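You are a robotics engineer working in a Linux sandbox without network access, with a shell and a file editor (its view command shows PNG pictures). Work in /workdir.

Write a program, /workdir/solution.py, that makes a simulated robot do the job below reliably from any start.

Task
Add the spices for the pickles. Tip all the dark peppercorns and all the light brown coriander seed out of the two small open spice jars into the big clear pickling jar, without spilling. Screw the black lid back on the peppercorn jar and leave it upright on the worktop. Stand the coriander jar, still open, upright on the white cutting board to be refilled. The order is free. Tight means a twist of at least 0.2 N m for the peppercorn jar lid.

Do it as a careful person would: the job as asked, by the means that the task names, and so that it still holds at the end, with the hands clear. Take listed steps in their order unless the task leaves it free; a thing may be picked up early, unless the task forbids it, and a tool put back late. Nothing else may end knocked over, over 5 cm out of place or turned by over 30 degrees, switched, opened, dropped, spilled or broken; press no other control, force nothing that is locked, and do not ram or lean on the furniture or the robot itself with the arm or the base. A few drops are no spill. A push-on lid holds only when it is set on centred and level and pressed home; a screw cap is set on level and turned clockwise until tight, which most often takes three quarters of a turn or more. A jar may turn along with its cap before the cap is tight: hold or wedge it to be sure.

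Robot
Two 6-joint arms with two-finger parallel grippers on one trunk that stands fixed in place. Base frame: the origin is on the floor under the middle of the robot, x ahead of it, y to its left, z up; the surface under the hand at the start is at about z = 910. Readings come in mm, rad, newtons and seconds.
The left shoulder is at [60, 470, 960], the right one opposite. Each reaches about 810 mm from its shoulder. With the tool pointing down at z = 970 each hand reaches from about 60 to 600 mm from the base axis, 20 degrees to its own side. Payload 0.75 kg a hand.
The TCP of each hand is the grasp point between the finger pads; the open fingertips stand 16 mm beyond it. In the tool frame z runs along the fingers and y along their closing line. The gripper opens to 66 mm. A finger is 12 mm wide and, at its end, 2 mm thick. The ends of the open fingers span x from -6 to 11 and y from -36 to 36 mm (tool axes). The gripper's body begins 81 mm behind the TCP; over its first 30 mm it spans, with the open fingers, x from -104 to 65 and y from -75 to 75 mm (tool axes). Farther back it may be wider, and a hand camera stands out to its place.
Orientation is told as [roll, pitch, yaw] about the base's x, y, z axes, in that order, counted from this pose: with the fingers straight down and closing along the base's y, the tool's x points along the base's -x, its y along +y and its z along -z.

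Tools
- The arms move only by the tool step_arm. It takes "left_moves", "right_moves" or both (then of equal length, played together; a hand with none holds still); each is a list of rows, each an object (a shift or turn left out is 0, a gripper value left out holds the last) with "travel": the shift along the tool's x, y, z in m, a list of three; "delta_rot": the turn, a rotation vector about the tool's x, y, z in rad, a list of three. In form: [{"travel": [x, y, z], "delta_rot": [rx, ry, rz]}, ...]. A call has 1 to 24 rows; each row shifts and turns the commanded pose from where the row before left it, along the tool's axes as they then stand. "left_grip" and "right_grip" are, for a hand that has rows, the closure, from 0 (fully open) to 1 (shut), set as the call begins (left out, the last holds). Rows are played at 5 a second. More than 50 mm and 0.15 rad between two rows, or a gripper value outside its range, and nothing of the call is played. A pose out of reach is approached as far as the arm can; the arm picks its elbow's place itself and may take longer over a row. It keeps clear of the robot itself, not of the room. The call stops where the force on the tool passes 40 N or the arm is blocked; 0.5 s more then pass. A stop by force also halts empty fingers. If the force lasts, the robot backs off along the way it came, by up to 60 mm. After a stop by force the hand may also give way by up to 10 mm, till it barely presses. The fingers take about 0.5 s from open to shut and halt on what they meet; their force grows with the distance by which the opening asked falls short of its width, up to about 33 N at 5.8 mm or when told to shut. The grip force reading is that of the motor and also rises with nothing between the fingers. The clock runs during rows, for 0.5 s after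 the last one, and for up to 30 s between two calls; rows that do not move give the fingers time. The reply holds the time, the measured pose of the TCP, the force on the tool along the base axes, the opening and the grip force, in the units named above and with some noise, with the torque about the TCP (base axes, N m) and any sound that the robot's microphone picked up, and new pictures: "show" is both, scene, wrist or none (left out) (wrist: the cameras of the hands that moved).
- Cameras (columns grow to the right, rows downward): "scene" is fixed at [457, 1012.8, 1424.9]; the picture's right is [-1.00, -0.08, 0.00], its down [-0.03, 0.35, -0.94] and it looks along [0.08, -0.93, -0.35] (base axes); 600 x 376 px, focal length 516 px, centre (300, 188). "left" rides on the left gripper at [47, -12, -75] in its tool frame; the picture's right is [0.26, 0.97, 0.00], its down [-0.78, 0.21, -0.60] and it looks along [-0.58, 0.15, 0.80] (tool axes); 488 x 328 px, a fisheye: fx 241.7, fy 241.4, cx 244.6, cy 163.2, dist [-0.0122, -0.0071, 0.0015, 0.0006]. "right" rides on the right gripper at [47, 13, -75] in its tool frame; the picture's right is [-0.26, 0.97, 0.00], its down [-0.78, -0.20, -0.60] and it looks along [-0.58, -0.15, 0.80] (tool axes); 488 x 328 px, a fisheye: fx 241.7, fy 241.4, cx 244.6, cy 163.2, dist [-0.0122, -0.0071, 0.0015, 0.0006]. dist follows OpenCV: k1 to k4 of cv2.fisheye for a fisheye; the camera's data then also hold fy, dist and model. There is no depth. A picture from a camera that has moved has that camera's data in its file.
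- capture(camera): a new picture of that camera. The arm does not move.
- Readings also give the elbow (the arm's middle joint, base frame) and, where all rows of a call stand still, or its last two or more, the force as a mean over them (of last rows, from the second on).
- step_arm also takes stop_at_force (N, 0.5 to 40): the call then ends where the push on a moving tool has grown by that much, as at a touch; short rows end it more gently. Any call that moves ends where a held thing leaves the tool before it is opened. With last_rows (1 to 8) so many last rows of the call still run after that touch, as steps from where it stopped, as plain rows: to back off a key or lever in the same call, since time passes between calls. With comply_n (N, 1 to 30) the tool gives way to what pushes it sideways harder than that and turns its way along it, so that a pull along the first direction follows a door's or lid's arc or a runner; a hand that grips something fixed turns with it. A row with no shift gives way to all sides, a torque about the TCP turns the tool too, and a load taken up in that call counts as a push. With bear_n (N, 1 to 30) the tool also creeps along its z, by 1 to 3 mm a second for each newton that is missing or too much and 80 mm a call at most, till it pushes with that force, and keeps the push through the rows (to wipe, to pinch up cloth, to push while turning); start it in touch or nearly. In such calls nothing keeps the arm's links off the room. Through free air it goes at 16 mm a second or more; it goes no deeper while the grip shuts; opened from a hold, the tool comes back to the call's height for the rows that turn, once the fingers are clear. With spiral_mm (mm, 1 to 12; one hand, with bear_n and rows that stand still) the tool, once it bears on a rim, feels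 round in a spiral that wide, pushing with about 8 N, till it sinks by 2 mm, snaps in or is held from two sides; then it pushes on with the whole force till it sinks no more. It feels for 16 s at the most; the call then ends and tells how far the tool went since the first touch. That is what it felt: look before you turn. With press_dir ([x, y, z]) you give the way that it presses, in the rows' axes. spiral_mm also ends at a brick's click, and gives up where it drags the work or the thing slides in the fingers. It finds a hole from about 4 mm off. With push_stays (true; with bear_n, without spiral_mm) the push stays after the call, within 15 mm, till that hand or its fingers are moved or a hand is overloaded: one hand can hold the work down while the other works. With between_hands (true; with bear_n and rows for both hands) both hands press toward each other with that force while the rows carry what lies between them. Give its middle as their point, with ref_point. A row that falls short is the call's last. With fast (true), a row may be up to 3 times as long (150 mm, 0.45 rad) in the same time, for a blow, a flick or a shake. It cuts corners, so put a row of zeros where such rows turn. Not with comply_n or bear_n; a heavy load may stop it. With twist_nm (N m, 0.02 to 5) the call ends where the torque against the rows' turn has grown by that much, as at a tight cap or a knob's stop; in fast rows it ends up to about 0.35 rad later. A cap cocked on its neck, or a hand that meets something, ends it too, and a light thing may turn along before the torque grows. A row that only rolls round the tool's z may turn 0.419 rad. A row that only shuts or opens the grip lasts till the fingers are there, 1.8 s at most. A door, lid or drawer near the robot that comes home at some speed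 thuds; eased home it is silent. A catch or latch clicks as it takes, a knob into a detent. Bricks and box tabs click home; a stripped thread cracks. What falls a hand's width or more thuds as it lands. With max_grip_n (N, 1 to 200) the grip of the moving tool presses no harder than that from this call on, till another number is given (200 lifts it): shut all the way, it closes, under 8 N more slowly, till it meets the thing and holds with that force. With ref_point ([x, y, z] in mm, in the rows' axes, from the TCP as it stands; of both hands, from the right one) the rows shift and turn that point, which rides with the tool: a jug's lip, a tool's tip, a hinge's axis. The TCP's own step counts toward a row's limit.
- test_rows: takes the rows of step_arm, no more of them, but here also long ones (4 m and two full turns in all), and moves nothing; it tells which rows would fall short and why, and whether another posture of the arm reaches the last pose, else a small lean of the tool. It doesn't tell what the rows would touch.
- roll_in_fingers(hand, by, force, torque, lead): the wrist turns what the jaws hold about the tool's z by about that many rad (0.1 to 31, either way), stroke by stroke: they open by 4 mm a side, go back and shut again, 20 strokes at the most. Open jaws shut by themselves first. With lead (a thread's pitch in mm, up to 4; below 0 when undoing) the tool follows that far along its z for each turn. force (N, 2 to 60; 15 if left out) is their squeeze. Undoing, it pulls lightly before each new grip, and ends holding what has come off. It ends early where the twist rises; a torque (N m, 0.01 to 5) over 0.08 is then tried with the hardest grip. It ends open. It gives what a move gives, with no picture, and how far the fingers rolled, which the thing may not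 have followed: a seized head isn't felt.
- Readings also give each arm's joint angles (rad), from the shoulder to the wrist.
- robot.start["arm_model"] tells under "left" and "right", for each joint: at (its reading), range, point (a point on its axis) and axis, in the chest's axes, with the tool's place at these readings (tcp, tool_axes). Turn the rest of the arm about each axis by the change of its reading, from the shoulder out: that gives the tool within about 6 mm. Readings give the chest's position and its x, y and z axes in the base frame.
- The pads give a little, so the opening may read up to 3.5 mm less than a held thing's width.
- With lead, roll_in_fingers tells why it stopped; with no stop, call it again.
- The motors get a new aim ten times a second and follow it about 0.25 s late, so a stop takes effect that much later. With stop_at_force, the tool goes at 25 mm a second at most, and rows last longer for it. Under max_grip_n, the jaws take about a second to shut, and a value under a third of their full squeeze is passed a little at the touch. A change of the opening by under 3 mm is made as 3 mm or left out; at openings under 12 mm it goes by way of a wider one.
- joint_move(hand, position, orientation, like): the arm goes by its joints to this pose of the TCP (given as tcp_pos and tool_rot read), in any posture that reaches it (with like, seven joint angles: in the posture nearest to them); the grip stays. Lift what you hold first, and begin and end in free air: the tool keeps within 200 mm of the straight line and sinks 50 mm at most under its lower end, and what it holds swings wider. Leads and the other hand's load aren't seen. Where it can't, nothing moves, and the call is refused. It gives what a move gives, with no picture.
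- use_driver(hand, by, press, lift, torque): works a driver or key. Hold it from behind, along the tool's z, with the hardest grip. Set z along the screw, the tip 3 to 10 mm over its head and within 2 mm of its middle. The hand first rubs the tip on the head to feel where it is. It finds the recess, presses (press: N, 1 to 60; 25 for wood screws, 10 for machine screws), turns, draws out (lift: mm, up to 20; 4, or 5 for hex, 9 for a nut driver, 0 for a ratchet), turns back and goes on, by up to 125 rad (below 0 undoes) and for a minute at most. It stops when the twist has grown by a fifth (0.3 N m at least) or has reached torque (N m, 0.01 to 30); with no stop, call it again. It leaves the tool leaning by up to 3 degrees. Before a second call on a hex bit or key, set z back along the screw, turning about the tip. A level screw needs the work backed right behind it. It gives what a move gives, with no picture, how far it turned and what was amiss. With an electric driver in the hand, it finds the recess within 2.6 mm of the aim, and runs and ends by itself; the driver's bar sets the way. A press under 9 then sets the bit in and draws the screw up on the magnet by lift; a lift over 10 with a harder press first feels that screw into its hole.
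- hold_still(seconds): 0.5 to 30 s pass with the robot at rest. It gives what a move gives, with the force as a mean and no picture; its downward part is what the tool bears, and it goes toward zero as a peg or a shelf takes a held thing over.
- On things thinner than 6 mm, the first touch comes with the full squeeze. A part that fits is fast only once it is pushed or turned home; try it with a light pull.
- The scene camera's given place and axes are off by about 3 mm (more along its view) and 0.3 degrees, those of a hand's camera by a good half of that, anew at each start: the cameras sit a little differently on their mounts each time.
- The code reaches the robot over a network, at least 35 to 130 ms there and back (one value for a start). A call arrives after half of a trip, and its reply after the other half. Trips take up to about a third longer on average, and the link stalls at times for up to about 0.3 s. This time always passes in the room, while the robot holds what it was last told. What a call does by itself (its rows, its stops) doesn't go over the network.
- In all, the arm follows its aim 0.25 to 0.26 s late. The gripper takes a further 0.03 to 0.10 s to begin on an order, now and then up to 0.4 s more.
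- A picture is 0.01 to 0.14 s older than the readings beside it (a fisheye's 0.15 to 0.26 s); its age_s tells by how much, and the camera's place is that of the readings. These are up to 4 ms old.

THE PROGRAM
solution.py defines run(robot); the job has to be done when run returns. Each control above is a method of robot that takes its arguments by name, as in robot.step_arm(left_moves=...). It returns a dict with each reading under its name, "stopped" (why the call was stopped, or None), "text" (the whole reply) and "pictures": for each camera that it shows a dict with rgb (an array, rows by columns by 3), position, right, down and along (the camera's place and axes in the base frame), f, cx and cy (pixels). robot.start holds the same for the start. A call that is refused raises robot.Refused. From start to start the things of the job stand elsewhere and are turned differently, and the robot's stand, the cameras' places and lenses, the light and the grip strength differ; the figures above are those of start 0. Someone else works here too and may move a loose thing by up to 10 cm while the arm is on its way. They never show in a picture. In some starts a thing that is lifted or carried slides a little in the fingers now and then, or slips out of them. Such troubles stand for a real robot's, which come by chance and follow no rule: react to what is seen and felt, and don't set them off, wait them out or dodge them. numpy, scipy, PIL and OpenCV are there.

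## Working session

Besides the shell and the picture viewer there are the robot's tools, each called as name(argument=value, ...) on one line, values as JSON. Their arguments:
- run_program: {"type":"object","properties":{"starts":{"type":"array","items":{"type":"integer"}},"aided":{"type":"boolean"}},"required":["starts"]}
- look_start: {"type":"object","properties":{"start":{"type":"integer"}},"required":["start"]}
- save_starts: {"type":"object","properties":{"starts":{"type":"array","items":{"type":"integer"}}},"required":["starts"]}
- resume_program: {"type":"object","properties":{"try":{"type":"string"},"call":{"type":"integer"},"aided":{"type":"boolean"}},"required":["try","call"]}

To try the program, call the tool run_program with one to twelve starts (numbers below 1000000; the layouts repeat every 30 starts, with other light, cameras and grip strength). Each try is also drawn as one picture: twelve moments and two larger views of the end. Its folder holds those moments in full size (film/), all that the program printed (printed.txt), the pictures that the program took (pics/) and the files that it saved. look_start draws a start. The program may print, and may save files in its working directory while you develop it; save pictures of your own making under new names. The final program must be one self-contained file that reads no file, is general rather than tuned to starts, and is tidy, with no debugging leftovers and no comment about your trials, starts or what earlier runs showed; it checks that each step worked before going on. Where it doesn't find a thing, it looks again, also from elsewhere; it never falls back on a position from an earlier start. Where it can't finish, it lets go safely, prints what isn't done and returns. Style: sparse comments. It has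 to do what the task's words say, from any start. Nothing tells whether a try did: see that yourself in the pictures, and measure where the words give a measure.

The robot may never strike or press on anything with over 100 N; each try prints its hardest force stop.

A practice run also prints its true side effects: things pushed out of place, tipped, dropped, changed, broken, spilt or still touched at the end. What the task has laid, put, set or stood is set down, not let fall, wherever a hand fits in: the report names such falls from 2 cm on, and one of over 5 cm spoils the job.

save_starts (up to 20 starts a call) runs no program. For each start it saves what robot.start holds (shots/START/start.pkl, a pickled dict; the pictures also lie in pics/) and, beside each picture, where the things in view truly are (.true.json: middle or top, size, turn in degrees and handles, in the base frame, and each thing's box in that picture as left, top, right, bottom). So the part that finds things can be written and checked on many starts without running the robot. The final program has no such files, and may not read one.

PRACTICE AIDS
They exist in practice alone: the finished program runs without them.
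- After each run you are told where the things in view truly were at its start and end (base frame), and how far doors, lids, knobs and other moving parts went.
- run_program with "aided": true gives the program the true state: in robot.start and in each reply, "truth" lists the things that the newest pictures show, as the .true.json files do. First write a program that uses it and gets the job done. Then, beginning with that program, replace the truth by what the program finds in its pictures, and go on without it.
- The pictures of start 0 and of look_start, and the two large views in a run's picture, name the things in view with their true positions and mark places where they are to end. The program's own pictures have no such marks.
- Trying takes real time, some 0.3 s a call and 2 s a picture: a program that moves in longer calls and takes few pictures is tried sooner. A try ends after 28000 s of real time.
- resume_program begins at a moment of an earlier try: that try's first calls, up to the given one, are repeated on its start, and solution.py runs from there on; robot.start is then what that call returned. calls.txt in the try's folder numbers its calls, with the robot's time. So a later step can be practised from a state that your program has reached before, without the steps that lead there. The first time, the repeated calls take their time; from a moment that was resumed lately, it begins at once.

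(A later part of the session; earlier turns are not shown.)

```bash
cd /workdir && cat dev/src/c_arm.py dev/src/d_scene.py
```

```text
# ---------------------------------------------------------------- one arm

DROOP = np.array([0, 13, -4, 0, 5, 0]) / 1000   # how far each joint rests from its aim, rad
STICK = np.array([2.5, 13, 6, 3, 4, 3]) / 1000  # and how far friction holds it back
RUN_UP = np.array([4, 8, 8, 8, 8, 8]) / 1000
OPEN = 66.0
HAND = np.array(                                # balls that cover the open hand: tool x, y, z, radius
    [(x, side * y, z, radius) for side in (-1, 1) for x, y, z, radius in (
        (1, 35, 10, 6), (0, 39, -5, 7), (0, 46, -22, 13), (0, 53, -45, 21), (0, 51, -68, 22), (47, 12, -88, 18),
        (-15, 20, -97, 19), (15, 20, -97, 19), (-15, 58, -97, 20), (15, 58, -97, 20))]
    + [(-85, 0, -115, 32), (-50, 0, -120, 25), (0, 0, -130, 35), (0, 0, -165, 38), (0, 0, -200, 38)], float)


def sweep(first, last):
    """Even steps of the joints."""
    n = max(1, math.ceil(np.linalg.norm((last - first) * [16, 16, 12, 9, 9, 8])))
    return np.linspace(first, last, n + 1)[1:]


def backed(T, distance):
    return shifted(T, -distance * T[:3, 2])


def stack(thing, T):
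    """Balls that cover a thing with its foot at the pose T."""
    core = np.outer(np.linspace(thing.radius - 4, thing.height - thing.radius + 4, 3), UP)
    return np.c_[apply(T, core), [thing.radius] * 3]


class Arm:
    """One arm, steered in the corrected frame. `held` is its load's pose in the tool's frame."""

    def __init__(self, robot, name):
        start = robot.start
        self.robot, self.name = robot, name
        self.chain = Chain(start["arm_model"][name], np.array(start["chest position"]))
        self.side = float(np.sign(self.chain.shoulder[1]))
        self.error = np.zeros(len(ERROR_SPREAD))
        self.window = self.load = self.held = self.gripped = None
        self.note(start)
        self.forget_aim()
        picture = start["pictures"][name]
        u, _, vt = np.linalg.svd(np.column_stack([picture[k] for k in ("right", "down", "along")]))
        self.mount = inv(self.read) @ pose(u @ vt, picture["position"])

    def note(self, reply):
        self.reply = reply
        turn = Rotation.from_euler("xyz", reply[self.name + "_tool_rot"]).as_matrix()
        self.read = pose(turn @ FINGERS_DOWN, reply[self.name + "_tcp_pos"])
        self.angles = self.chain.inverse(self.read)
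        self.width, self.squeeze = reply[self.name + "_gripper_width"], reply[self.name + "_finger_force"]

    def foot(self, error):
        R = rot(error[9:12])
        return pose(R, self.chain.shoulder - R @ self.chain.shoulder + error[6:9])

    def tool(self, angles=None, error=None):
        """Where the tool truly is when the motors read these angles."""
        angles = self.angles if angles is None else angles
        error = self.error if error is None else error
        return self.foot(error) @ self.chain.forward(angles + error[:6])

    def camera(self, angles, error=None):
        error = self.error if error is None else error
        return self.tool(angles, error) @ nudged(self.mount, error[12:])

    def solve(self, T):
        """The motor angles that put the tool truly at T."""
        return self.chain.inverse(inv(self.foot(self.error)) @ T) - self.error[:6]

    def bearing(self, point):
        return math.atan2(point[1] - self.chain.shoulder[1], point[0] - self.chain.shoulder[0])

    def distance(self, point):
        return float(np.linalg.norm((point - self.chain.shoulder)[:2]))

    def slack(self, path):
        """How far, in hundredths of a rad, a path keeps from joint limits, a straight arm and a straight wrist."""
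        path = np.array(path)
        if len(path) > 1 and np.abs(np.diff(path, axis=0)).max() > 1.2:
            return -100.0
        true = path + self.error[:6]
        return 100 * min((path - self.chain.low).min(), (self.chain.high - path).min(),
                         true[:, 2].min() - 0.1, true[:, 4].min() - 0.12)

    def balls(self, angles, width=OPEN):
        """Balls that cover the arm and the hand: x, y, z, radius."""
        elbow, wrist, T = self.chain.links(angles + self.error[:6])
        hand = HAND[:, :3] - np.outer(np.sign(HAND[:, 1]) * (HAND[:, 2] > -80), [0, (OPEN - width) / 2, 0])
        centres = np.vstack([self.chain.shoulder + np.outer([0.4, 0.6, 0.8], elbow - self.chain.shoulder),
                             elbow + np.outer(np.arange(6) / 6, wrist - elbow), apply(T, hand)])
        return np.c_[apply(self.foot(self.error), centres), np.r_[[55] * 4, [40] * 5, HAND[:, 3]]]

    def bulk(self, angles=None):
        """The same with the fingers as they are, and with the load."""
        angles = self.goal if angles is None else angles
        balls = self.balls(angles, self.width)
        return np.vstack([balls, stack(self.load, self.tool(angles) @ self.held)]) if self.load else balls

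    def forget_aim(self):
        """After the robot has steered by itself, carry on from where the tool stands."""
        self.goal, self.aim = self.angles, self.read
        self.way, self.trim = np.zeros(6), DROOP.copy()

    def rows(self, path):
        """Rows through these motor angles, each aimed past its goal by the joints' friction."""
        if self.slack([self.goal, *path]) < -10:
            raise Trouble(f"the {self.name} arm cannot reach where it is to go")
        rows = []
        for angles in path:
            change = angles - self.goal
            self.way = np.where(np.abs(change) > 4e-4, np.sign(change), self.way)
            self.goal = angles
            for T in line(self.aim, self.chain.forward(angles - DROOP + self.way * STICK + self.trim), 48, 0.145):
                step = inv(self.aim) @ T
                rows.append({"travel": (step[:3, 3] / 1000).tolist(), "delta_rot": rotvec(step[:3, :3]).tolist()})
                self.aim = T
        return rows

    def feel(self, rows, **options):
        """Play rows that may be ended early; says whether they were."""
        for k in range(0, len(rows), 24):
            self.note(self.robot.step_arm(**{self.name + "_moves": rows[k:k + 24]}, **options))
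            if self.reply["stopped"] or "out of reach" in self.reply["text"]:
                self.forget_aim()
                return True
        return False

    def play(self, rows, **options):
        if self.feel(rows, **options):
            raise Trouble(self.reply["stopped"] or f"the {self.name} arm fell short")
        if self.load and not self.holds():
            self.note(self.robot.hold_still(seconds=0.7))
            if not self.holds():
                raise Trouble(f"the {self.load.name} has slipped out of the fingers")

    def follow(self, poses):
        self.play(self.rows([self.solve(T) for T in poses]))

    def move(self, T, step=20.0):
        self.follow(line(self.tool(self.goal), T, step))

    def settle(self, within=1.5):
        """Correct the aim until the tool stands at its goal, with the joints always coming from the same side."""
        goal, start = self.goal, self.goal - self.way * RUN_UP
        for _ in range(4):
            off = difference(self.tool(goal), self.tool())
            if np.linalg.norm(off[:3]) < within and np.linalg.norm(off[3:]) < within * 0.5 * DEG:
                break
            self.trim = np.clip(self.trim + goal - self.angles, -0.06, 0.06)
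            self.play(self.rows([start, start, goal]))

    def parked(self):
        return np.abs(self.goal - self.chain.home).max() < 0.05

    def holds(self):
        return self.squeeze > 8 and abs(self.width - self.gripped) < 4

    def shut(self, thing):
        """Close the fingers; says whether they have met something as wide as the thing."""
        self.play([{}] * 3, **{self.name + "_grip": 1.0})
        self.gripped = self.width
        return self.holds() and -6 < self.width - 2 * thing.radius < 3

    def open(self):
        self.load = None
        for _ in range(3):
            self.feel([{}] * 3, **{self.name + "_grip": 0.0})
            if self.width > OPEN - 3:
                return
        raise Trouble(f"the {self.name} hand does not open")

    def look(self):
        self.play([{}], show="wrist")
        return View(self.reply["pictures"][self.name], self, self.angles)


# ---------------------------------------------------------------- the things

def ring(radius, height, count, middle=0, span=360, thickness=0.0):
    """A level circle or arc, in degrees from the viewer (at +x): points, tangents, sideways offsets."""
    a = (middle + ((np.arange(count) + 0.5) / count - 0.5) * span) * DEG
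    return np.c_[radius * np.cos(a), radius * np.sin(a), np.full(count, height), -np.sin(a), np.cos(a), 0 * a,
                 thickness / 2 * (-1) ** np.arange(count)]


def flanks(low, high, count):
    """The same for both sides of a silhouette, from one (radius, height) to another."""
    side = np.c_[np.linspace((0, *low), (0, *high), count),
                 np.tile(unit(np.subtract((0, *high), (0, *low))), (count, 1)), np.zeros(count)]
    return np.vstack([side, side * [1, -1, 1, 1, -1, 1, 1]])


def lattice(*spans):
    """All whole-numbered points within these spans of zero."""
    return np.array(list(itertools.product(*(range(-n, n + 1) for n in spans))), float)


class Thing:
    """A round thing: its bulk as (radius, height) drums, its edges, where its tint shows, and a sure score."""

    def __init__(self, name, bulk, edges, tinted, plain, tint, sure):
        self.name, self.bulk, self.tint, self.sure = name, bulk, np.array(tint), sure
        self.radius, self.height = bulk[0][0], bulk[-1][1]
        self.edges, self.tinted, self.plain = np.vstack(edges), tinted[:, :3], plain[:, :3]
        self.foot, self.axis = None, UP
        self.full = self.dropped = self.lost = False

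    def lies(self):
        return self.axis[2] < 0.5

    def middle(self):
        return self.foot + self.axis * self.edges[:, 2].mean()

    def drums(self):
        """Upright drums that cover it where it is: a point on the axis, the radius and the top."""
        if self.lies():
            return [(self.foot + along * self.axis, 30, self.foot[2] + self.radius) for along in (15, 45, 78)]
        return [(self.foot, radius, self.foot[2] + height) for radius, height in self.bulk]

    def score(self, views, feet, axes=UP, tint=1.0):
        """How well the views agree with the thing having its foot and its axis at each of these."""
        feet, axes = np.broadcast_arrays(np.atleast_2d(feet), axes)
        total, weight = np.zeros((2, len(feet)))
        for view in views:
            middles = feet + axes * self.edges[:, 2].mean()
            eye = view.T[:3, 3] - middles
            far = np.linalg.norm(eye, axis=1)
            use = view.sample(view.gray, middles[:, None])[1][:, 0] & (far < 650)
            if not use.any():
                continue
            side = unit(np.cross(axes[use], eye[use]))
            frames = np.stack([np.cross(side, axes[use]), side, axes[use]], axis=1)
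            foot = feet[use, None]
            tangents = self.edges[:, 3:6] @ frames
            points = foot + self.edges[:, :3] @ frames + self.edges[:, 6:] * unit(np.cross(tangents, eye[use, None]))
            dx, dy = unit(view.project(points + tangents) - view.project(points)).transpose(2, 0, 1)
            edge, seen = view.sample(view.edges(max(1, round(500 / np.median(far)) / 2)), points)
            agree = np.mean(seen * (edge[..., 0] * (dx * dx - dy * dy) + edge[..., 1] * 2 * dx * dy), axis=1)
            if tint:
                (on, free_on), (off, free_off) = (view.sample(view.colour, foot + marks @ frames)
                                                  for marks in (self.tinted, self.plain))
                contrast = (on.mean(axis=1) - off.mean(axis=1)) @ self.tint
                agree += tint * np.minimum(contrast, 0.15) * (free_on.all(axis=1) & free_off.all(axis=1))
            near = np.minimum(1, (330 / far[use]) ** 2)
            total[use] += near * agree
            weight[use] += near * seen.mean(axis=1)
        return total / (weight + 0.15 * len(views))


GREEN = np.array([-1.0, 2.0, -1.0])
BLACK = np.array([0.25, -0.95, 0.5])
SEATED = 85.5  # height of the lid's lower edge on the neck before it is turned
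BODY = [ring(24, 43.5, 10), flanks((24, 47), (24, 61), 3), flanks((21.5, 8), (21.5, 20), 2)]


def spice_jar(name, tint):
    edges = [ring(18.6, 77.7, 24, thickness=2.0), flanks((23, 66), (19.5, 73), 2), *BODY]
    return Thing(name, [(24, 93)], edges, ring(18.6, 77.7, 8), flanks((32, 45), (30, 80), 3), tint, 0.24)


def small_lid(name, tint):
    edges = [ring(20, 14, 20), ring(20, 0, 8, 0, 180)]
    return Thing(name, [(20, 15)], edges, ring(12, 15, 6), ring(30, 7, 8), tint, 0.3)


def capped_jar():
    edges = [ring(20, 97.5, 28), ring(20, 83.5, 8, 0, 180), ring(18.6, 77.7, 6, 0, 120, thickness=2.0), *BODY]
    return Thing("capped jar", [(24, 99)], edges, ring(12, 98, 6), flanks((32, 70), (30, 95), 3), BLACK, 0.24)


def pickling_jar():
    edges = [ring(55.3, 186.5, 40, thickness=7), ring(50, 180, 8, 180, 125), ring(50, 155.5, 8, 180, 100)]
    return Thing("pickling jar", [(80, 150), (59, 190)], edges, ring(55.3, 186.5, 16), ring(68, 190, 16),
                 (-0.3, 0, 0.15), 0.15)


def outline(*arcs):
    """Marks just on the dark and just on the light side of arcs, each led by its dark side's sign."""
    return [np.vstack([ring(radius + side * dark, *rest)[:, :3] for dark, radius, *rest in arcs])
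            for side in (0.75, -0.75)]


NECK_RING = outline((1, 17, 78, 40), (-1, 20, 78, 40))
LID_OUTLINE = outline((-1, 20, 14.5, 28, 180, 160), (-1, 20, 0, 20, 0, 120))
LID_TOP = outline((-1, 20, 14.5, 40, 180, 220))


def pinpoint(view, foot, marks, spans, pull=0.0):
    """The foot within these spans, in mm, at which an outline shows most sharply; and that sharpness."""
    toward = unit((view.T[:3, 3] - foot) * [1, 1, 0])
    frame = np.array([toward, np.cross(UP, toward), UP])
    best = foot
    for shifts in lattice(*spans), 0.25 * lattice(*np.minimum(spans, 4)):
        feet = best + shifts @ frame
        dark, light = (view.sample(view.colour, feet[:, None] + side @ frame)[0][..., 0] for side in marks)
        scores = np.tanh((light - dark) / 0.35).mean(axis=1) - pull * np.sum((feet - foot) ** 2, axis=1)
        best = feet[np.argmax(scores)]
    return best, scores.max()


def seeds_seen(arm, views):
    """The share of the held jar's bottom that is dark in all these views, whatever lies behind it."""
    points = np.vstack([ring(radius, height, radius * 2)[:, :3] for radius in (4, 10, 15) for height in (5, 10, 15)])
    dark = True
    for view in views:
        gray, seen = view.sample(blur(view.gray, 1.5), apply(arm.tool(view.angles) @ arm.held, points)[None])
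        dark = dark & seen & (gray < 0.45 * np.percentile(view.gray, 80))
    return dark.sum() / max(1, seen.sum())


BOARD_HEIGHT = 10.0
CLUTTER_HEIGHT = 75.0


def depth(mask):
    """How far each cell of the worktop grid lies inside the mask."""
    return ndimage.distance_transform_edt(mask) * WORKTOP.cell


def opened(mask, radius):
    return depth(depth(mask) <= radius) <= radius


def closed(mask, radius):
    return ~opened(~mask, radius)


def largest(mask):
    parts = ndimage.label(mask)[0]
    return mask & (parts == np.argmax(np.bincount(parts.ravel(), mask.ravel())))


def read_map(field, points):
    return ndimage.map_coordinates(field, np.moveaxis(WORKTOP.index(points), -1, 0), order=1, mode="nearest")


class Room:
    """Distance maps of the worktop, the white board and the clutter, from the colours seen on them."""

    def __init__(self, views, specks):
        cells = np.round(WORKTOP.index(specks)).astype(int)
        stone = np.zeros(WORKTOP.shape, bool)
        stone[tuple(cells[((cells >= 0) & (cells < WORKTOP.shape)).all(axis=1)].T)] = True
        layers = []
        for view in views:
            colour, seen = WORKTOP.flatten(view, view.colour, BOARD_HEIGHT)
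            if (seen & stone).sum() > 30:
                colour -= np.median(colour[seen & grown(stone, 5)], axis=0)
                layers.append(np.ma.array(colour, mask=np.dstack([~seen] * 3)))
        colour = blur(np.ma.median(np.ma.stack(layers), axis=0).filled(0), 1.5)
        bluish, bright = colour[..., 2] - colour[..., 0] > 0.2, colour.mean(axis=2)
        green = colour @ GREEN > 0.24
        white = bluish & (bright > 0.15) & (bright > ndimage.maximum_filter(bright, 7) - 0.06)

        slab = largest(opened(closed(bluish & (bright > 0.15) | green, 24), 100))
        room = depth(white) * slab
        if room.max() < 50:
            raise Trouble("no free part of a white board is seen")
        board = depth(~largest(room > 40)) <= 50
        clutter = opened(closed(bluish | green, 10) & ~board, 26) | green & slab

        top = np.zeros(WORKTOP.shape, np.uint8)
        solid = opened(closed(stone | slab, 40), 30).astype(np.uint8)
        cv2.fillConvexPoly(top, cv2.convexHull(cv2.findNonZero(solid)), 1)
        self.to_edge = depth(np.pad(top, 1))[1:-1, 1:-1]
        self.to_clutter = depth(~clutter)
        self.to_board = depth(~board)
        self.on_board = depth(board)

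    def support(self, points):
        """The points, set on the worktop or on the board."""
        return np.c_[points[:, :2], TOP + BOARD_HEIGHT * (read_map(self.to_board, points) == 0)]
```

```bash
cd /workdir && cat dev/src/e_plan.py && sed -n 1,200p dev/src/f_job.py
```

```text
# ---------------------------------------------------------------- planning

APPROACH = 70.0  # the straight way in to a grip
LIFT = 40.0
ENOUGH = 9.0     # margins are mm of clearance or hundredths of a rad of joint travel, whichever is less
TIGHTEST = -5.0  # the balls and drums are larger than what they cover by more than this
GOOD = 18.0
AMPLE = 30.0


def grip(dip, height, beyond=0.0):
    """A standing thing's pose in the tool, with the point at `height` on its axis `beyond` the TCP."""
    return inv(backed(pose(tool_frame(0, dip * DEG), height * UP), beyond))


POURING_GRIPS = [grip(20, 52), grip(27, 52), grip(34, 52)]
MOVING_GRIPS = POURING_GRIPS + [grip(45, 55), grip(56, 56)]
HOLDING_GRIP = grip(5, 63, 5)
RAISING_GRIPS = MOVING_GRIPS + [HOLDING_GRIP]
TURNING_GRIP = grip(90, 8, 11.5)
LID_GRIPS = [TURNING_GRIP, grip(104, 8.5, 11.5), grip(118, 9, 11.5), grip(70, 9, 11.5)]
LOOK_ROLL, FULL_ROLL = 62, 170


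def tipped(held, mouth, azimuth, roll):
    """The tool's pose with its jar rolled by so many degrees and the lip just short of the mouth's middle."""
    R = tool_frame(azimuth, np.interp(abs(roll), [0, 120, FULL_ROLL], [10, 10, 3]) * DEG, roll * DEG)
    axis = R @ held[:3, 2]
    lip = R @ apply(held, 93 * UP) - 15 * (UP - axis * axis[2])
    short = np.interp(abs(roll), [0, LOOK_ROLL], [50, 0]) * heading(azimuth) + 18 * axis
    height = np.interp(abs(roll), [0, LOOK_ROLL, 100, 130, FULL_ROLL], [275, 275, 262, 260, 291])
    return pose(R, at(mouth - short - lip, height))


def choose(spots, *ratings):
    """The first spot that all ratings give a good margin, else the best one; and that margin."""
    best = None, 0.0
    for foot in spots:
        margin = AMPLE
        for rating in ratings:
            if margin > best[1]:
                margin = min(margin, rating(foot))
        if margin > best[1]:
            best = foot, margin
        if margin > GOOD:
            break
    return best


class Planner:
    def __init__(self, arms, things):
        self.arms, self.things = arms, things
        self.room = None

    def other(self, arm):
        return self.arms[1 - self.arms.index(arm)]

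    def gaps(self, balls, ignore=(), floor=False, beside=None):
        """For each row of balls, its least distance from the room, the things and the balls `beside`."""
        centres = balls[..., :3]
        solids = [(read_map(self.room.to_clutter, centres), TOP + CLUTTER_HEIGHT)]
        if floor:
            solids += [(0, TOP), (read_map(self.room.to_board, centres), TOP + BOARD_HEIGHT)]
        for thing in self.things:
            if thing.foot is not None and thing not in ignore and all(arm.load is not thing for arm in self.arms):
                solids += [(np.linalg.norm((centres - point)[..., :2], axis=-1) - radius, top)
                           for point, radius, top in thing.drums()]
        gaps = [np.hypot(np.maximum(out, 0), np.maximum(centres[..., 2] - top, 0)) for out, top in solids]
        if beside is not None:
            gaps.append((np.linalg.norm(centres[..., None, :] - beside[:, :3], axis=-1) - beside[:, 3]).min(axis=-1))
        return (np.min(gaps, axis=0) - balls[..., 3]).min(axis=-1)

    def margin(self, arm, poses, ignore=(), beside=None, width=OPEN):
        path = [arm.solve(T) for T in poses]
        slack = arm.slack(path)
        if slack < 0:
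            return slack - AMPLE
        balls = np.array([arm.balls(angles, width) for angles in path])
        return min(slack, AMPLE, self.gaps(balls, ignore, beside=beside).min())

    def stance(self, arm, foot, held, ignore, beside=None, axis=UP):
        """The best margin for this grip of a thing at this foot, and the tool's pose for it."""
        def option(turn):
            R = np.column_stack([-UP, np.cross(UP, axis), axis]) if axis[2] < 0.5 else about_z(arm.bearing(foot) + turn)
            T = pose(R, foot) @ inv(held)
            margin = self.margin(arm, [backed(T, APPROACH), T, shifted(T, LIFT * UP)], ignore, beside)
            return margin - abs(turn), turn, margin, T

        if axis[2] < 0.5:
            return option(0)[2:]
        turn = max(map(option, np.arange(-180, 180, 12) * DEG))[1]
        return max(map(option, turn + np.array([-8, -4, 0, 4, 8]) * DEG))[2:]

    def best_grip(self, arm, foot, grips, ignore, beside=None, axis=UP):
        """Margin, grip and tool pose; a later grip has to be clearly better than an earlier one."""
        best = None
        for held in grips:
            margin, T = self.stance(arm, foot, held, ignore, beside, axis)
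            if best is None or margin > best[0] + 3:
                best = margin, held, T
            if best[0] > GOOD:
                break
        return best

    def pouring(self, arm, held, jar):
        """The best margin for pouring into the jar, the tool's azimuth and the way to roll."""
        options = []
        for turn, way in itertools.product(np.arange(-1.2, 1.21, 0.1), (-1, 1)):
            azimuth = arm.bearing(jar.foot) + turn
            poses = [tipped(held, jar.foot, azimuth, way * roll) for roll in np.linspace(0, FULL_ROLL + 10, 9)]
            margin = arm.slack([arm.solve(T) for T in poses])
            options.append((min(margin, AMPLE) - 3 * abs(turn), margin, azimuth, way))
        return max(options)[1:]

    def stroke(self, arm, foot, ignore, holder, spare=0.0):
        """The longest clockwise run of headings through which the hand can turn a lid on a jar at this foot."""
        runs = [[]]
        for roll in np.arange(160, -161, -10) * DEG:
            turn = arm.bearing(foot) + roll
            T = pose(about_z(turn), foot + (SEATED - 3) * UP) @ inv(TURNING_GRIP)
            if self.margin(arm, [shifted(T, 30 * UP), T], ignore, holder - [0, 0, 0, spare], 48) > ENOUGH + spare:
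                runs[-1].append(turn)
            else:
                runs.append([])
        return max(runs, key=len)[:19]

    def capping(self, turner, foot, ignore, spare=0.0):
        """The margin for one hand to hold a jar at this foot while the other turns its lid."""
        holder = self.other(turner)
        margin, T = self.stance(holder, foot, HOLDING_GRIP, ignore)
        if margin < ENOUGH:
            return margin
        headings = self.stroke(turner, foot, ignore, holder.balls(holder.solve(T), 46), spare)
        return min(margin, 1.5 * (len(headings) - 1))

    def spots(self, thing, near, ignore=()):
        """Free places on the worktop, the nearest to `near` first."""
        feet = WORKTOP.points()[::8, ::8].reshape(-1, 3)
        free = (read_map(self.room.to_edge, feet) > 45) & (read_map(self.room.to_board, feet) > 50)
        free &= self.gaps(np.c_[feet, np.full(len(feet), thing.radius)][:, None], [thing, *ignore]) > 35
        return sorted(feet[free], key=lambda foot: np.linalg.norm(foot - near))[:500]

    def board_spots(self):
        feet = WORKTOP.points(BOARD_HEIGHT)[::4, ::4].reshape(-1, 3)
        inside = read_map(self.room.on_board, feet)
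        return feet[np.argsort(-inside)[:np.sum(inside > 50)]]

    def viewpoints(self, arm, thing, beside):
        """Tool poses that show the thing between the fingers with nothing in the way, the best first."""
        point = thing.middle()
        options = []
        for turn, dip, far in itertools.product((0, -0.5, 0.5, -1, 1), (92, 78, 105, 68), (270, 330, 400, 470)):
            R = tool_frame(arm.bearing(point) + turn, dip * DEG)
            eye = point - far * R @ [-0.7, 0, 0.714]
            T = pose(R, eye - R @ arm.mount[:3, 3])
            sight = np.c_[np.linspace(eye, point, 8)[:-1], np.linspace(5, 22, 7)][None]
            margin = self.margin(arm, [T], beside=beside)
            if margin > GOOD and self.gaps(sight, [thing], beside=self.other(arm).bulk())[0] > 0:
                options.append((margin - 6 * abs(turn) - 0.025 * (dip - 92) ** 2 - 0.08 * far, T))
        return [T for _, T in sorted(options, key=lambda option: -option[0])]

    def exits(self, arm, angles):
        """Straight ways up from these angles."""
        T = arm.tool(angles)
        ways = [[angles]]
        for rise, way in itertools.product((60, 130, 210), (UP, UP - 0.7 * heading(angles[0]), 0.6 * UP - T[:3, 2] * [1, 1, 0])):
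            ways.append([angles] + [arm.solve(P) for P in line(T, shifted(T, rise * way), 30)])
        return [way for way in ways if len(way) == 1 or arm.slack(way[1:]) > 2]

    def route(self, arm, goal):
        """The shortest of some ways to these angles that keeps clear of everything and spills nothing, or None."""
        paths = []
        for out, back in itertools.product(self.exits(arm, arm.goal), self.exits(arm, goal)):
            for vias in ([], [(out[-1] + back[-1]) / 2 - [0, 0.3, 0, 0, 0, 0]], [arm.chain.home]):
                stops = [out[-1], *vias, back[-1]]
                paths.append(np.vstack([out, *map(sweep, stops, stops[1:]), *back[-2::-1]]))
        beside = self.other(arm).bulk()
        upright = min(math.cos(35 * DEG), (arm.tool(arm.goal) @ arm.held)[2, 2] - 0.06) if arm.load else -1
        best = -ENOUGH, None
        for path in sorted(paths, key=len):
            if arm.slack(path) < -10:
                continue
            if arm.load and arm.load.full and min((arm.tool(angles) @ arm.held)[2, 2] for angles in path) < upright:
                continue
            balls = np.array([arm.bulk(angles) for angles in path])
            gaps = self.gaps(balls, floor=True, beside=beside)
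            gone = np.r_[0, np.cumsum(np.linalg.norm(np.diff(balls[..., :3], axis=0), axis=-1).max(axis=1))]
            need = np.minimum(AMPLE, np.minimum(gaps[0] + 0.12 * gone, gaps[-1] + 0.12 * (gone[-1] - gone)))
            spare = (gaps - need).min()
            if spare > best[0]:
                best = spare, path[1:]
            if spare > -3:
                break
        return best[1]


# ---------------------------------------------------------------- the job

SURVEY = [  # x, y to the arm's side, z, azimuth inward, dip, roll
    (380, 340, 1210, -30, 80, 120), (260, 550, 1320, 0, 60, 100), (440, 250, 1260, 10, 50, 120),
    (360, 110, 1280, 40, 50, 120), (330, 250, 1320, -10, 50, 110), (220, 60, 1250, 60, 60, -110),
    (400, 210, 1250, 100, 50, -120), (350, 240, 1310, 80, 50, -120)]
FOUND = 0.12  # least score over a whole survey
TIGHT = 0.26  # N m beyond the twist of a freely turning lid
LYING = [heading(azimuth * DEG) for azimuth in range(0, 360, 20)]
PUT_ERROR = 6.0  # how far a thing may come to stand from where it was to be put


def around(foot, reach, cell=2.0):
    return Grid(foot[:2] - reach, foot[:2] + reach, cell)


class Job:
    def __init__(self, robot):
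        self.robot = robot
        self.troubles = Trouble, robot.Refused
        self.arms = [Arm(robot, name) for name in ("left", "right")]
        self.big = pickling_jar()
        self.lid = small_lid("black lid", BLACK)
        self.coriander = spice_jar("coriander jar", GREEN)
        self.pepper = spice_jar("peppercorn jar", (-0.1, -0.2, 0.05))
        self.capped = capped_jar()  # takes the place of the lid and the peppercorn jar once they are joined
        self.things = [self.big, small_lid("green lid", 0.6 * GREEN), self.lid, self.coriander, self.pepper]
        for thing in self.things:
            thing.lost = True
        self.things.append(self.capped)
        self.coriander.full = self.pepper.full = True
        self.plan = Planner(self.arms, self.things)
        self.surveys = 0

    # ---- seeing

    def survey(self):
        """Look the worktop over, each time from other places, and find what is lost."""
        views = []
        shift = 30 * heading(2.4 * self.surveys) * (self.surveys > 0)
        self.surveys += 1
        for arm in self.arms:
            self.park(arm)
        for arm in self.arms:
            views.append(arm.look())
            for x, y, z, azimuth, dip, roll in SURVEY:
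                R = tool_frame(-arm.side * azimuth * DEG, dip * DEG, arm.side * roll * DEG)
                arm.play(arm.rows(sweep(arm.goal, arm.solve(pose(R, shift + [x, arm.side * y, z])))))
                views.append(arm.look())
            arm.play(arm.rows(sweep(arm.goal, arm.chain.home)))
        if self.plan.room is None:
            self.plan.room = Room(views, calibrate(self.arms, views))
        jars = self.coriander, self.pepper
        may_be_swapped = all(jar.lost for jar in jars)
        for thing in self.things:
            if thing.lost:
                self.locate(thing, views, Grid((200, -680), (760, 560), 4.0), FOUND)
        if may_be_swapped and not any(jar.lost for jar in jars):
            feet = [jar.foot for jar in jars]
            green = self.coriander.score(views, feet) - self.coriander.score(views, feet, tint=0)
            self.pepper.foot, self.coriander.foot = (feet[k] for k in np.argsort(green))

    def search(self, thing, views, grid, ignore=(), axes=(UP,)):
        """The score, foot and axis with which the thing fits best at a free place on the grid."""
        room = self.plan.room
        places = room.support(grid.points().reshape(-1, 3))
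        free = read_map(room.to_edge, places) > 0
        for other in self.things:
            if other is not thing and other not in ignore and self.rests(other):
                free &= np.linalg.norm((places - other.middle())[:, :2], axis=1) > 0.75 * (thing.radius + other.radius)
        places = places[free] if free.any() else places

        def best(places, axes):
            fits = []
            for axis, part in itertools.product(axes, np.array_split(places, 1 + len(places) // 8000)):
                offset = (axis[2] < 0.5) * (thing.radius * UP - thing.edges[:, 2].mean() * axis)
                scores = thing.score(views, part + offset, axis)
                fits.append((scores.max(), part[np.argmax(scores)], axis, offset))
            return max(fits, key=lambda fit: fit[0])

        _, place, axis, _ = best(places, axes)
        support = place[2]
        for shifts, turn in (1.5 * lattice(2, 2, 1), 6 * DEG), (0.4 * lattice(3, 3, 2), 2 * DEG):
            turns = lattice(2 * (len(axes) > 1))[:, 0] * turn
            score, place, axis, offset = best(place + shifts, [about_z(a) @ axis for a in turns])
        return score, np.r_[place[:2], support] + offset, axis

    def rests(self, thing):
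        return thing.foot is not None and not (thing.lost or thing.dropped or self.carrier(thing))

    def join(self, foot):
        self.capped.foot = foot
        for thing in self.pepper, self.lid:
            thing.foot, thing.dropped, thing.lost = None, False, False

    def locate(self, thing, views, grid, least):
        """Search the grid for the thing. A jar may have fallen over, a lid be on its jar or have come off it."""
        if thing is self.lid and not self.pepper.full and self.rests(self.pepper) and not self.pepper.lies():
            near = around(self.pepper.foot, 12)
            score, foot, _ = self.search(self.capped, views, near, [self.pepper])
            if score > max(least, self.search(self.pepper, views, near)[0]):
                self.join(foot)
                return True
        score, foot, axis = self.search(thing, views, grid)
        if thing is self.capped:
            open_score, open_foot, _ = self.search(self.pepper, views, grid, [thing])
            if open_score > max(least, score):
                self.pepper.foot = self.lid.foot = open_foot
                self.lid.dropped = True
                thing.foot, thing.dropped, thing.lost = None, False, False
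                return True
        if score < thing.sure and thing.foot is not None and thing in (self.coriander, self.pepper, self.capped):
            lying = self.search(thing, views, around(thing.middle(), 200, 4.0), axes=LYING)
            if lying[0] > score + 0.03:
                score, foot, axis = lying
        if score > least:
            thing.foot, thing.axis, thing.dropped, thing.lost = foot, axis, False, False
        return score > least

    def sight(self, thing, view):
        """Whether the view shows the thing about at its last place; if so, that place is updated."""
        axes = [about_z(a * DEG) @ thing.axis for a in ((-10, 0, 10) if thing.lies() else (0,))]
        score, foot, axis = self.search(thing, [view], around(thing.middle(), 12), axes=axes)
        if score > thing.sure:
            thing.foot, thing.axis = foot, axis
        return score > thing.sure

    def inspect(self, arm, thing, keep_free=()):
        """Look at the thing from above; unless it plainly stands in its place, look around it from several sides."""
        views, eyes, lay = [], [], thing.lies()
        for T in self.plan.viewpoints(arm, thing, np.vstack([self.plan.other(arm).bulk(), *keep_free])):
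            if len(views) < 3 and all(np.linalg.norm(T[:3, 3] - eye) > 90 for eye in eyes):
                eyes.append(T[:3, 3])
                self.travel(arm, T)
                views.append(arm.look())
                if not thing.dropped and self.sight(thing, views[-1]):
                    return
        if not views:
            raise Trouble(f"the {arm.name} hand cannot get a view of the {thing.name}")
        if not self.locate(thing, views, around(thing.middle(), 140, 2.5), thing.sure * (1.1 - 0.13 * len(views))):
            thing.lost = True
            raise Trouble(f"the {thing.name} is not seen where it was")
        if thing.foot is None:
            raise Trouble("the lid is not where it was thought to be")
        if thing.lies() and not lay:
            raise Trouble(f"the {thing.name} has fallen over")

    def glance(self, arm, thing):
        """The thing's foot as a close view shows it; None if it is not about at its place."""
        view = arm.look()
        ahead = unit((thing.middle() - view.T[:3, 3]) * [1, 1, 0])
        shifts = lattice(5, 10, 3) @ [2 * ahead, np.cross(UP, ahead), 0.8 * UP]
        scores = thing.score([view], thing.foot + shifts, thing.axis)
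        best = np.argmax(scores - 0.004 * np.linalg.norm(shifts, axis=1))
        if scores[best] < 0.15 or np.linalg.norm(shifts[best]) > 11:
            return None
        shift = shifts[best] * [1, 1, 0]
        if thing is self.lid:
            foot, sharpness = pinpoint(view, thing.foot + shift, LID_OUTLINE, (6, 6, 4))
            return foot if sharpness > 0.4 else None
        return thing.foot + (shift if thing.lies() else shift - ahead * (shift @ ahead))

    def refit(self, arm, view):
        """See how the load lies in the fingers now."""
        thing, T = arm.load, arm.tool(view.angles)
        if thing is self.lid:
            foot, sharpness = pinpoint(view, (T @ arm.held)[:3, 3], LID_OUTLINE, (7, 1, 7), 0.012)
            if sharpness > 0.2:
                arm.held = pose(arm.held[:3, :3], apply(inv(T), foot) * [1, 0, 1])
            return
        for step, turn, spans in ((2.0, 4 * DEG, (7, 7, 4)), (0.5, 1.5 * DEG, (3, 3, 2))):
            changes = lattice(*spans) * [step, step, turn]
            fits = np.array([pose(about_y(a), [x, 0, z]) @ arm.held for x, z, a in changes])
            scores = thing.score([view], (T @ fits)[:, :3, 3], (T @ fits)[:, :3, 2], tint=0)
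            best = np.argmax(scores - 0.004 * np.linalg.norm(changes * [1, 1, 1 / DEG], axis=1))
            if scores[best] < 0.1:
                return
            arm.held = fits[best]

    # ---- moving things

    def travel(self, arm, T):
        other = self.plan.other(arm)
        path = self.plan.route(arm, arm.solve(T))
        if path is None and not other.load and not other.parked():
            aside = self.plan.route(other, other.chain.home)
            if aside is not None:
                other.play(other.rows(aside))
                path = self.plan.route(arm, arm.solve(T))
        if path is None:
            raise Trouble(f"the {arm.name} arm has no clear way")
        arm.play(arm.rows(path))

    def park(self, arm):
        if self.plan.room and not arm.parked():
            self.travel(arm, arm.tool(arm.chain.home))

    def take(self, arm, thing, grips):
```

```bash
cd /workdir && sed -n 200,600p dev/src/f_job.py
```

```text
    def take(self, arm, thing, grips):
        """Grip the thing where it stands, looking again at each stage of the way there."""
        other = self.plan.other(arm)
        if not other.load:
            self.park(other)
        for _ in range(4):
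            self.inspect(arm, thing)
            margin, held, T = self.plan.best_grip(arm, thing.foot, grips, [thing], other.bulk(), thing.axis)
            if margin < TIGHTEST:
                raise Trouble(f"the {arm.name} hand has no room at the {thing.name}")
            self.travel(arm, backed(T, APPROACH))
            arm.settle(2.5)
            foot = self.glance(arm, thing)
            if foot is None:
                continue
            aim = shifted(T, (foot - thing.foot) * [1, 1, 0])
            arm.move(backed(aim, APPROACH - 15))
            arm.move(aim, 10)
            arm.settle()
            foot = self.glance(arm, thing)
            if foot is not None:
                closer = shifted(T, (foot - thing.foot) * [1, 1, 0])
                if np.linalg.norm(closer - aim) > 2:
                    arm.move(closer)
                    arm.settle()
                if arm.shut(thing):
                    arm.load, arm.held = thing, pose(held[:3, :3], apply(inv(arm.tool()), foot) * [1, 0, 1])
                    thing.foot, thing.axis = self.resting_place(arm), UP
                    return
                arm.open()
            arm.move(backed(aim, APPROACH), 12)
        raise Trouble(f"the {thing.name} could not be gripped")

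    def pick(self, arm, thing, grips):
        self.take(arm, thing, grips)
        arm.move(shifted(arm.tool(arm.goal), LIFT * UP), 12)

    def let_go(self, arm):
        arm.open()
        arm.move(backed(arm.tool(arm.goal), APPROACH), 12)

    def put(self, arm, foot):
        """Set the load down upright at this foot and see that it stands there."""
        thing = arm.load
        margin, T = self.plan.stance(arm, foot, arm.held, [thing], self.plan.other(arm).bulk())
        if margin < 0:
            raise Trouble(f"the {thing.name} cannot be set down there")
        place = T @ arm.held
        self.travel(arm, shifted(T, LIFT * UP))
        self.refit(arm, arm.look())
        T = place @ inv(arm.held)
        arm.move(shifted(T, 10 * UP), 12)
        arm.settle()
        arm.move(shifted(T, -4 * UP), 4)
        thing.foot = foot
        self.let_go(arm)
        if self.glance(arm, thing) is None:
            self.inspect(arm, thing)

    def carrier(self, thing):
        return next((arm for arm in self.arms if arm.load is thing), None)

    def put_where(self, arm, spots, *ratings):
        beside = self.plan.other(arm).bulk()
        foot, margin = choose(spots, lambda foot: self.plan.stance(arm, foot, arm.held, [arm.load], beside)[0], *ratings)
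        if margin < ENOUGH / 2:
            raise Trouble(f"there is no good place for the {arm.load.name}")
        self.put(arm, foot)

    def bring(self, thing, grips, rating, near, first):
        """Unless the thing's place has a fair rating, move it to such a place, close to `near`."""
        arm = self.carrier(thing)
        if not arm:
            if rating(thing.foot) >= ENOUGH:
                return
            arm = max((first, self.plan.other(first)),
                      key=lambda arm: min(ENOUGH, self.plan.best_grip(arm, thing.foot, grips, [thing])[0]))
            self.pick(arm, thing, grips)
        self.put_where(arm, self.plan.spots(thing, near), rating)

    def fetch(self, arm, jar):
        """Get the jar into this hand; the other hand passes it over the worktop if it is out of reach."""
        if arm.load is not jar:
            self.bring(jar, MOVING_GRIPS, lambda foot: self.plan.best_grip(arm, foot, POURING_GRIPS, [jar])[0],
                       at((300, 0), 0), self.plan.other(arm))
            self.pick(arm, jar, POURING_GRIPS)

    def stand_up(self, jar):
        arm = max(self.arms, key=lambda arm: self.plan.best_grip(arm, jar.foot, RAISING_GRIPS, [jar], axis=jar.axis)[0])
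        self.pick(arm, jar, RAISING_GRIPS)
        self.put_where(arm, self.plan.spots(jar, jar.foot))

    # ---- the steps

    def empty(self, jar):
        arm = max(self.arms, key=lambda arm: 100 * min(ENOUGH, self.plan.pouring(arm, POURING_GRIPS[1], self.big)[0])
                  - 0.1 * arm.distance(jar.foot))
        self.fetch(arm, jar)
        self.pour(arm, self.plan.other(arm))

    def pour(self, arm, watcher):
        """Tip the load out while the other hand's camera watches the pickling jar."""
        def poses(first, last, step):
            angles = np.linspace(first, last, 1 + math.ceil(abs(last - first) / step))
            return [tipped(arm.held, mouth, azimuth, way * angle) for angle in angles]

        def roll(first, last, step):
            arm.follow(poses(first, last, step)[1:])

        def stays():
            return np.linalg.norm(self.big.foot - mouth) < 10

        for _ in range(4):
            mouth = self.big.foot
            margin, azimuth, way = self.plan.pouring(arm, arm.held, self.big)
            if margin < 0:
                raise Trouble(f"the {arm.name} hand cannot reach the pickling jar")
            self.inspect(watcher, self.big, [arm.bulk(arm.solve(T)) for T in poses(0, FULL_ROLL, 35)])
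            if not stays():
                continue
            self.travel(arm, tipped(arm.held, mouth, azimuth, 0))
            roll(0, LOOK_ROLL, 7)
            arm.settle(3)
            self.refit(arm, arm.look())
            if self.sight(self.big, watcher.look()) and stays():
                mouth = self.big.foot
                break
            roll(LOOK_ROLL, 0, 7)
        else:
            raise Trouble("the pickling jar's mouth is not seen under the lip")
        try:
            roll(LOOK_ROLL, 72, 4)
            arm.settle(3)
            roll(72, 120, 2.5)
            roll(120, FULL_ROLL, 2.5)
            for _ in range(2):
                roll(FULL_ROLL, FULL_ROLL - 16, 8)
                roll(FULL_ROLL - 16, FULL_ROLL, 8)
            arm.play([{}] * 4)
        except Trouble:
            if arm.holds():
                misses = [np.linalg.norm(difference(T, arm.tool())[3:]) for T in poses(0, FULL_ROLL, 1)]
                roll(np.argmin(misses), 0, 7)
            raise
        self.refit(arm, arm.look())
        turned_over = (arm.tool() @ arm.held)[2, 2] < math.cos(135 * DEG)
        views = []
        for first, last in (FULL_ROLL, LOOK_ROLL), (LOOK_ROLL, 0):
            roll(first, last, 8)
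            views.append(arm.look())
        if not turned_over or seeds_seen(arm, views) > 0.2:
            raise Trouble(f"the {arm.load.name} is not empty yet")
        arm.load.full = False
        self.park(watcher)

    def stand_on_board(self):
        jar, spots = self.coriander, self.plan.board_spots()
        arm = min(self.arms, key=lambda arm: arm.distance(spots[0]))
        self.fetch(arm, jar)
        self.put_where(arm, spots)
        if read_map(self.plan.room.on_board, jar.foot[None])[0] < 35:
            raise Trouble("the coriander jar does not stand well within the board")

    def arrange(self, turner):
        """Stand the peppercorn jar where both hands can work on it, and the lid where it can be gripped level."""
        jar, lid, plan = self.pepper, self.lid, self.plan
        holder, both = plan.other(turner), [jar, lid]

        def capping(foot):
            return plan.capping(turner, foot, both, PUT_ERROR)

        def leaves_lid(foot):
            return plan.best_grip(turner, lid.foot, LID_GRIPS, both, stack(jar, pose(np.eye(3), foot)))[0]

        front = at((280, 100 * turner.side), 0)
        site, margin = choose(plan.spots(jar, front), capping, leaves_lid)
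        if margin < 1.5 * ENOUGH:
            site, margin = choose(plan.spots(jar, front, [lid]), capping)
            if margin < ENOUGH:
                raise Trouble("there is no place where both hands can work on the peppercorn jar")
            self.bring(jar, MOVING_GRIPS, leaves_lid, site + [0, 150 * turner.side, 0], turner)
        elif self.carrier(jar):
            self.bring(jar, MOVING_GRIPS, lambda foot: min(capping(foot), leaves_lid(foot)), site, turner)
        if plan.capping(turner, jar.foot, both) >= ENOUGH:
            site = jar.foot
        hold = holder.solve(plan.stance(holder, site, HOLDING_GRIP, both)[1])
        beside = np.vstack([holder.balls(hold), stack(jar, pose(np.eye(3), site))])
        self.bring(lid, LID_GRIPS, lambda foot: plan.stance(turner, foot, TURNING_GRIP, [lid], beside)[0],
                   lid.foot, turner)
        if plan.capping(turner, jar.foot, [jar]) < ENOUGH:
            self.bring(jar, MOVING_GRIPS, lambda foot: plan.capping(turner, foot, [jar], PUT_ERROR), site, turner)

    def cap(self):
        """One hand holds the jar on the worktop; the other sets the lid on, unless it lies there, and turns it."""
        plan = self.plan
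        if self.capped.foot is None:
            jar = self.pepper
            turner = min(self.arms, key=lambda arm: arm.distance(self.lid.foot))
            self.arrange(turner)
        else:
            jar = self.capped
            turner = max(self.arms, key=lambda arm: plan.capping(arm, jar.foot, [jar]))
            self.bring(jar, MOVING_GRIPS, lambda foot: plan.capping(turner, foot, [jar]), jar.foot, turner)
        holder = plan.other(turner)
        self.take(holder, jar, [HOLDING_GRIP])
        headings = plan.stroke(turner, jar.foot, [jar, self.lid], holder.balls(holder.goal, holder.width), -2)
        if len(headings) < 5:
            raise Trouble("the hand has no room to turn the lid")
        if jar is self.pepper:
            self.pick(turner, self.lid, [TURNING_GRIP])
            self.seat(turner, holder, headings[0])
        self.screw(turner, holder, headings)
        self.park(turner)
        self.let_go(holder)
        self.inspect(holder, self.capped)

    def seat(self, turner, holder, azimuth):
        """Set the lid level on the neck: by sight, and by feel if it comes to rest on the rim."""
        jar = self.pepper

        def over(height, aside=0.0):
            return pose(about_z(azimuth), jar.foot + height * UP + aside * heading(azimuth)) @ inv(turner.held)

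        def lid_place():
            return (turner.tool() @ turner.held)[:3, 3] - jar.foot

        self.travel(turner, over(140, 22))
        turner.settle(2)
        view = turner.look()
        self.refit(turner, view)
        holder.note(turner.reply)
        jar.foot, sharpness = pinpoint(view, self.resting_place(holder), NECK_RING, (12, 12, 0))
        if sharpness < 0.2:
            raise Trouble("the jar's neck is not seen under the lid")
        turner.move(over(125))
        turner.move(over(100), 8)
        turner.settle(0.7)
        turner.move(over(SEATED - 1), 2)
        for width in 3, 5:
            if lid_place()[2] > SEATED + 4:
                turner.feel([{}] * 4, bear_n=6, spiral_mm=width)
                turner.forget_aim()
        if lid_place()[2] > SEATED + 4 or np.linalg.norm(lid_place()[:2]) > 8 or not turner.holds():
            turner.move(shifted(turner.tool(), LIFT * UP), 8)
            raise Trouble("the lid does not go onto the neck")
        self.join(jar.foot)
        turner.load, holder.load = None, self.capped

    def screw(self, turner, holder, headings):
        """Turn the lid stroke by stroke until it has resisted twice running, with the hand at different headings."""
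        jar, twists, resisted = self.capped, [], None

        def on_lid(azimuth, height):
            return pose(about_z(azimuth), jar.foot + height * UP) @ inv(turner.held)

        def regrip(azimuth):
            turner.held = TURNING_GRIP
            self.swing(turner, on_lid(azimuth, SEATED + 20))
            lid, sharpness = pinpoint(turner.look(), jar.foot + (SEATED - 1.5) * UP, LID_TOP, (14, 14, 0))
            if sharpness < 0.33:
                raise Trouble("the lid is not seen on the jar")
            jar.foot = np.r_[lid[:2], jar.foot[2]]
            turner.move(on_lid(azimuth, SEATED + 12))
            turner.move(on_lid(azimuth, SEATED - 1), 6)
            turner.settle(1.2)
            if not turner.shut(self.lid):
                raise Trouble("the lid could not be gripped on the jar")

        def stroke(azimuth, last):
            """Turn in steps that shrink as the twist grows; returns the heading at which the lid resists, or None."""
            step = 0.04
            while azimuth - step > last:
                azimuth -= step
                turner.feel(turner.rows([turner.solve(on_lid(azimuth, SEATED - 4))]))
                holder.note(turner.reply)
                if turner.reply["stopped"] or not (turner.holds() and holder.holds()):
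                    raise Trouble(turner.reply["stopped"] or "a hand has lost its grip while the lid was turned")
                twists.append(turner.reply[turner.name + "_ft_torque"][2])
                twist = twists[-1] - np.clip(np.median(twists), 0.05, 0.15)
                if twist > TIGHT:
                    return azimuth
                step = 0.04 if twist > TIGHT / 2 else 0.14
            return None

        for count in range(14):
            first = headings[len(headings) // 2 if resisted is not None and headings[0] - resisted < 0.5 else 0]
            last = headings[-1] if count else max(headings[-1], first - 90 * DEG)  # a grip across squares the lid
            if turner.width > OPEN - 3:
                regrip(first)
            before, resisted = resisted, stroke(first, last)
            jar.foot = np.r_[(turner.tool() @ turner.held)[:2, 3], jar.foot[2]]
            turner.open()
            turner.move(shifted(turner.tool(), 24 * UP), 8)
            if before is not None and resisted is not None:
                return
        raise Trouble("the lid does not become tight")

    def swing(self, arm, T):
        """Go to the pose by the joints if the hand is about there already, else by a planned way."""
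        if np.linalg.norm(T[:3, 3] - arm.tool()[:3, 3]) < 20:
            arm.play(arm.rows(sweep(arm.goal, arm.solve(T))))
        else:
            self.travel(arm, T)

    # ---- when something goes wrong

    def resting_place(self, arm):
        """Where the load would stand if it went straight down."""
        return self.plan.room.support((arm.tool() @ arm.held)[None, :3, 3])[0]

    def clearance(self, arm):
        """How high the hand carries its load, if it has one."""
        return (arm.tool() @ arm.held)[2, 3] - self.resting_place(arm)[2] if arm.load and arm.holds() else 0.0

    def release(self, arm):
        """Free the hand: what it still holds is set down first."""
        arm.forget_aim()
        thing = arm.load
        if thing and thing is not self.lid and arm.squeeze > 8 and 28 < arm.width < 40:  # caught by its neck
            arm.held = pose(arm.held[:3, :3], -84 * arm.held[:3, 2])
            arm.gripped = arm.width
        if self.clearance(arm) > 20:
            self.put_where(arm, self.plan.spots(thing, self.resting_place(arm)))
            return
        if self.clearance(arm) > 2:
            arm.move(shifted(arm.tool(), -self.clearance(arm) * UP), 4)
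        if thing:
            thing.foot, thing.dropped, arm.load = self.resting_place(arm), True, None
        if arm.width < OPEN - 3 or self.plan.gaps(arm.bulk()[None])[0] < ENOUGH:
            self.let_go(arm)

    def clear_hands(self):
        if self.plan.room is None:
            return
        for arm in self.arms:
            arm.note(self.robot.hold_still(seconds=0.5))
        for arm in sorted(self.arms, key=lambda arm: (self.clearance(arm) > 20, -arm.tool()[2, 3])):
            for action in self.release, self.park:
                try:
                    action(arm)
                except self.troubles as trouble:
                    print("Trouble:", trouble)

    def recover(self, things):
        """Find what has been dropped or lost, and stand it up if it lies."""
        for thing in things:
            if thing.dropped and not thing.lost:
                self.inspect(min(self.arms, key=lambda arm: arm.distance(thing.foot)), thing)
        if any(thing.lost for thing in things):
            self.survey()
        for thing in things:
            if thing.lost:
                raise Trouble(f"the {thing.name} is not found")
            if thing.lies():
                self.stand_up(thing)

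    def attempt(self, step, needs):
        for _ in range(10):
            try:
                self.recover(needs)
                step()
                return True
            except self.troubles as trouble:
                print("Trouble:", trouble)
                self.clear_hands()
        return False

    def do(self):
        """Returns the steps that are not done."""
        undone = []
        for steps in (
                [("tip the coriander in", lambda: self.empty(self.coriander), [self.coriander, self.big]),
                 ("stand the coriander jar on the board", self.stand_on_board, [self.coriander])],
                [("tip the peppercorns in", lambda: self.empty(self.pepper), [self.pepper, self.big]),
                 ("screw the lid on the peppercorn jar", self.cap, [self.capped, self.pepper, self.lid])]):
            while steps and self.attempt(*steps[0][1:]):
                steps.pop(0)
            undone += [name for name, _, _ in steps]
        self.clear_hands()
        return undone


def run(robot):
    undone = Job(robot).do()
    print("Not done: " + "; ".join(undone) + "." if undone else "All done.")
```

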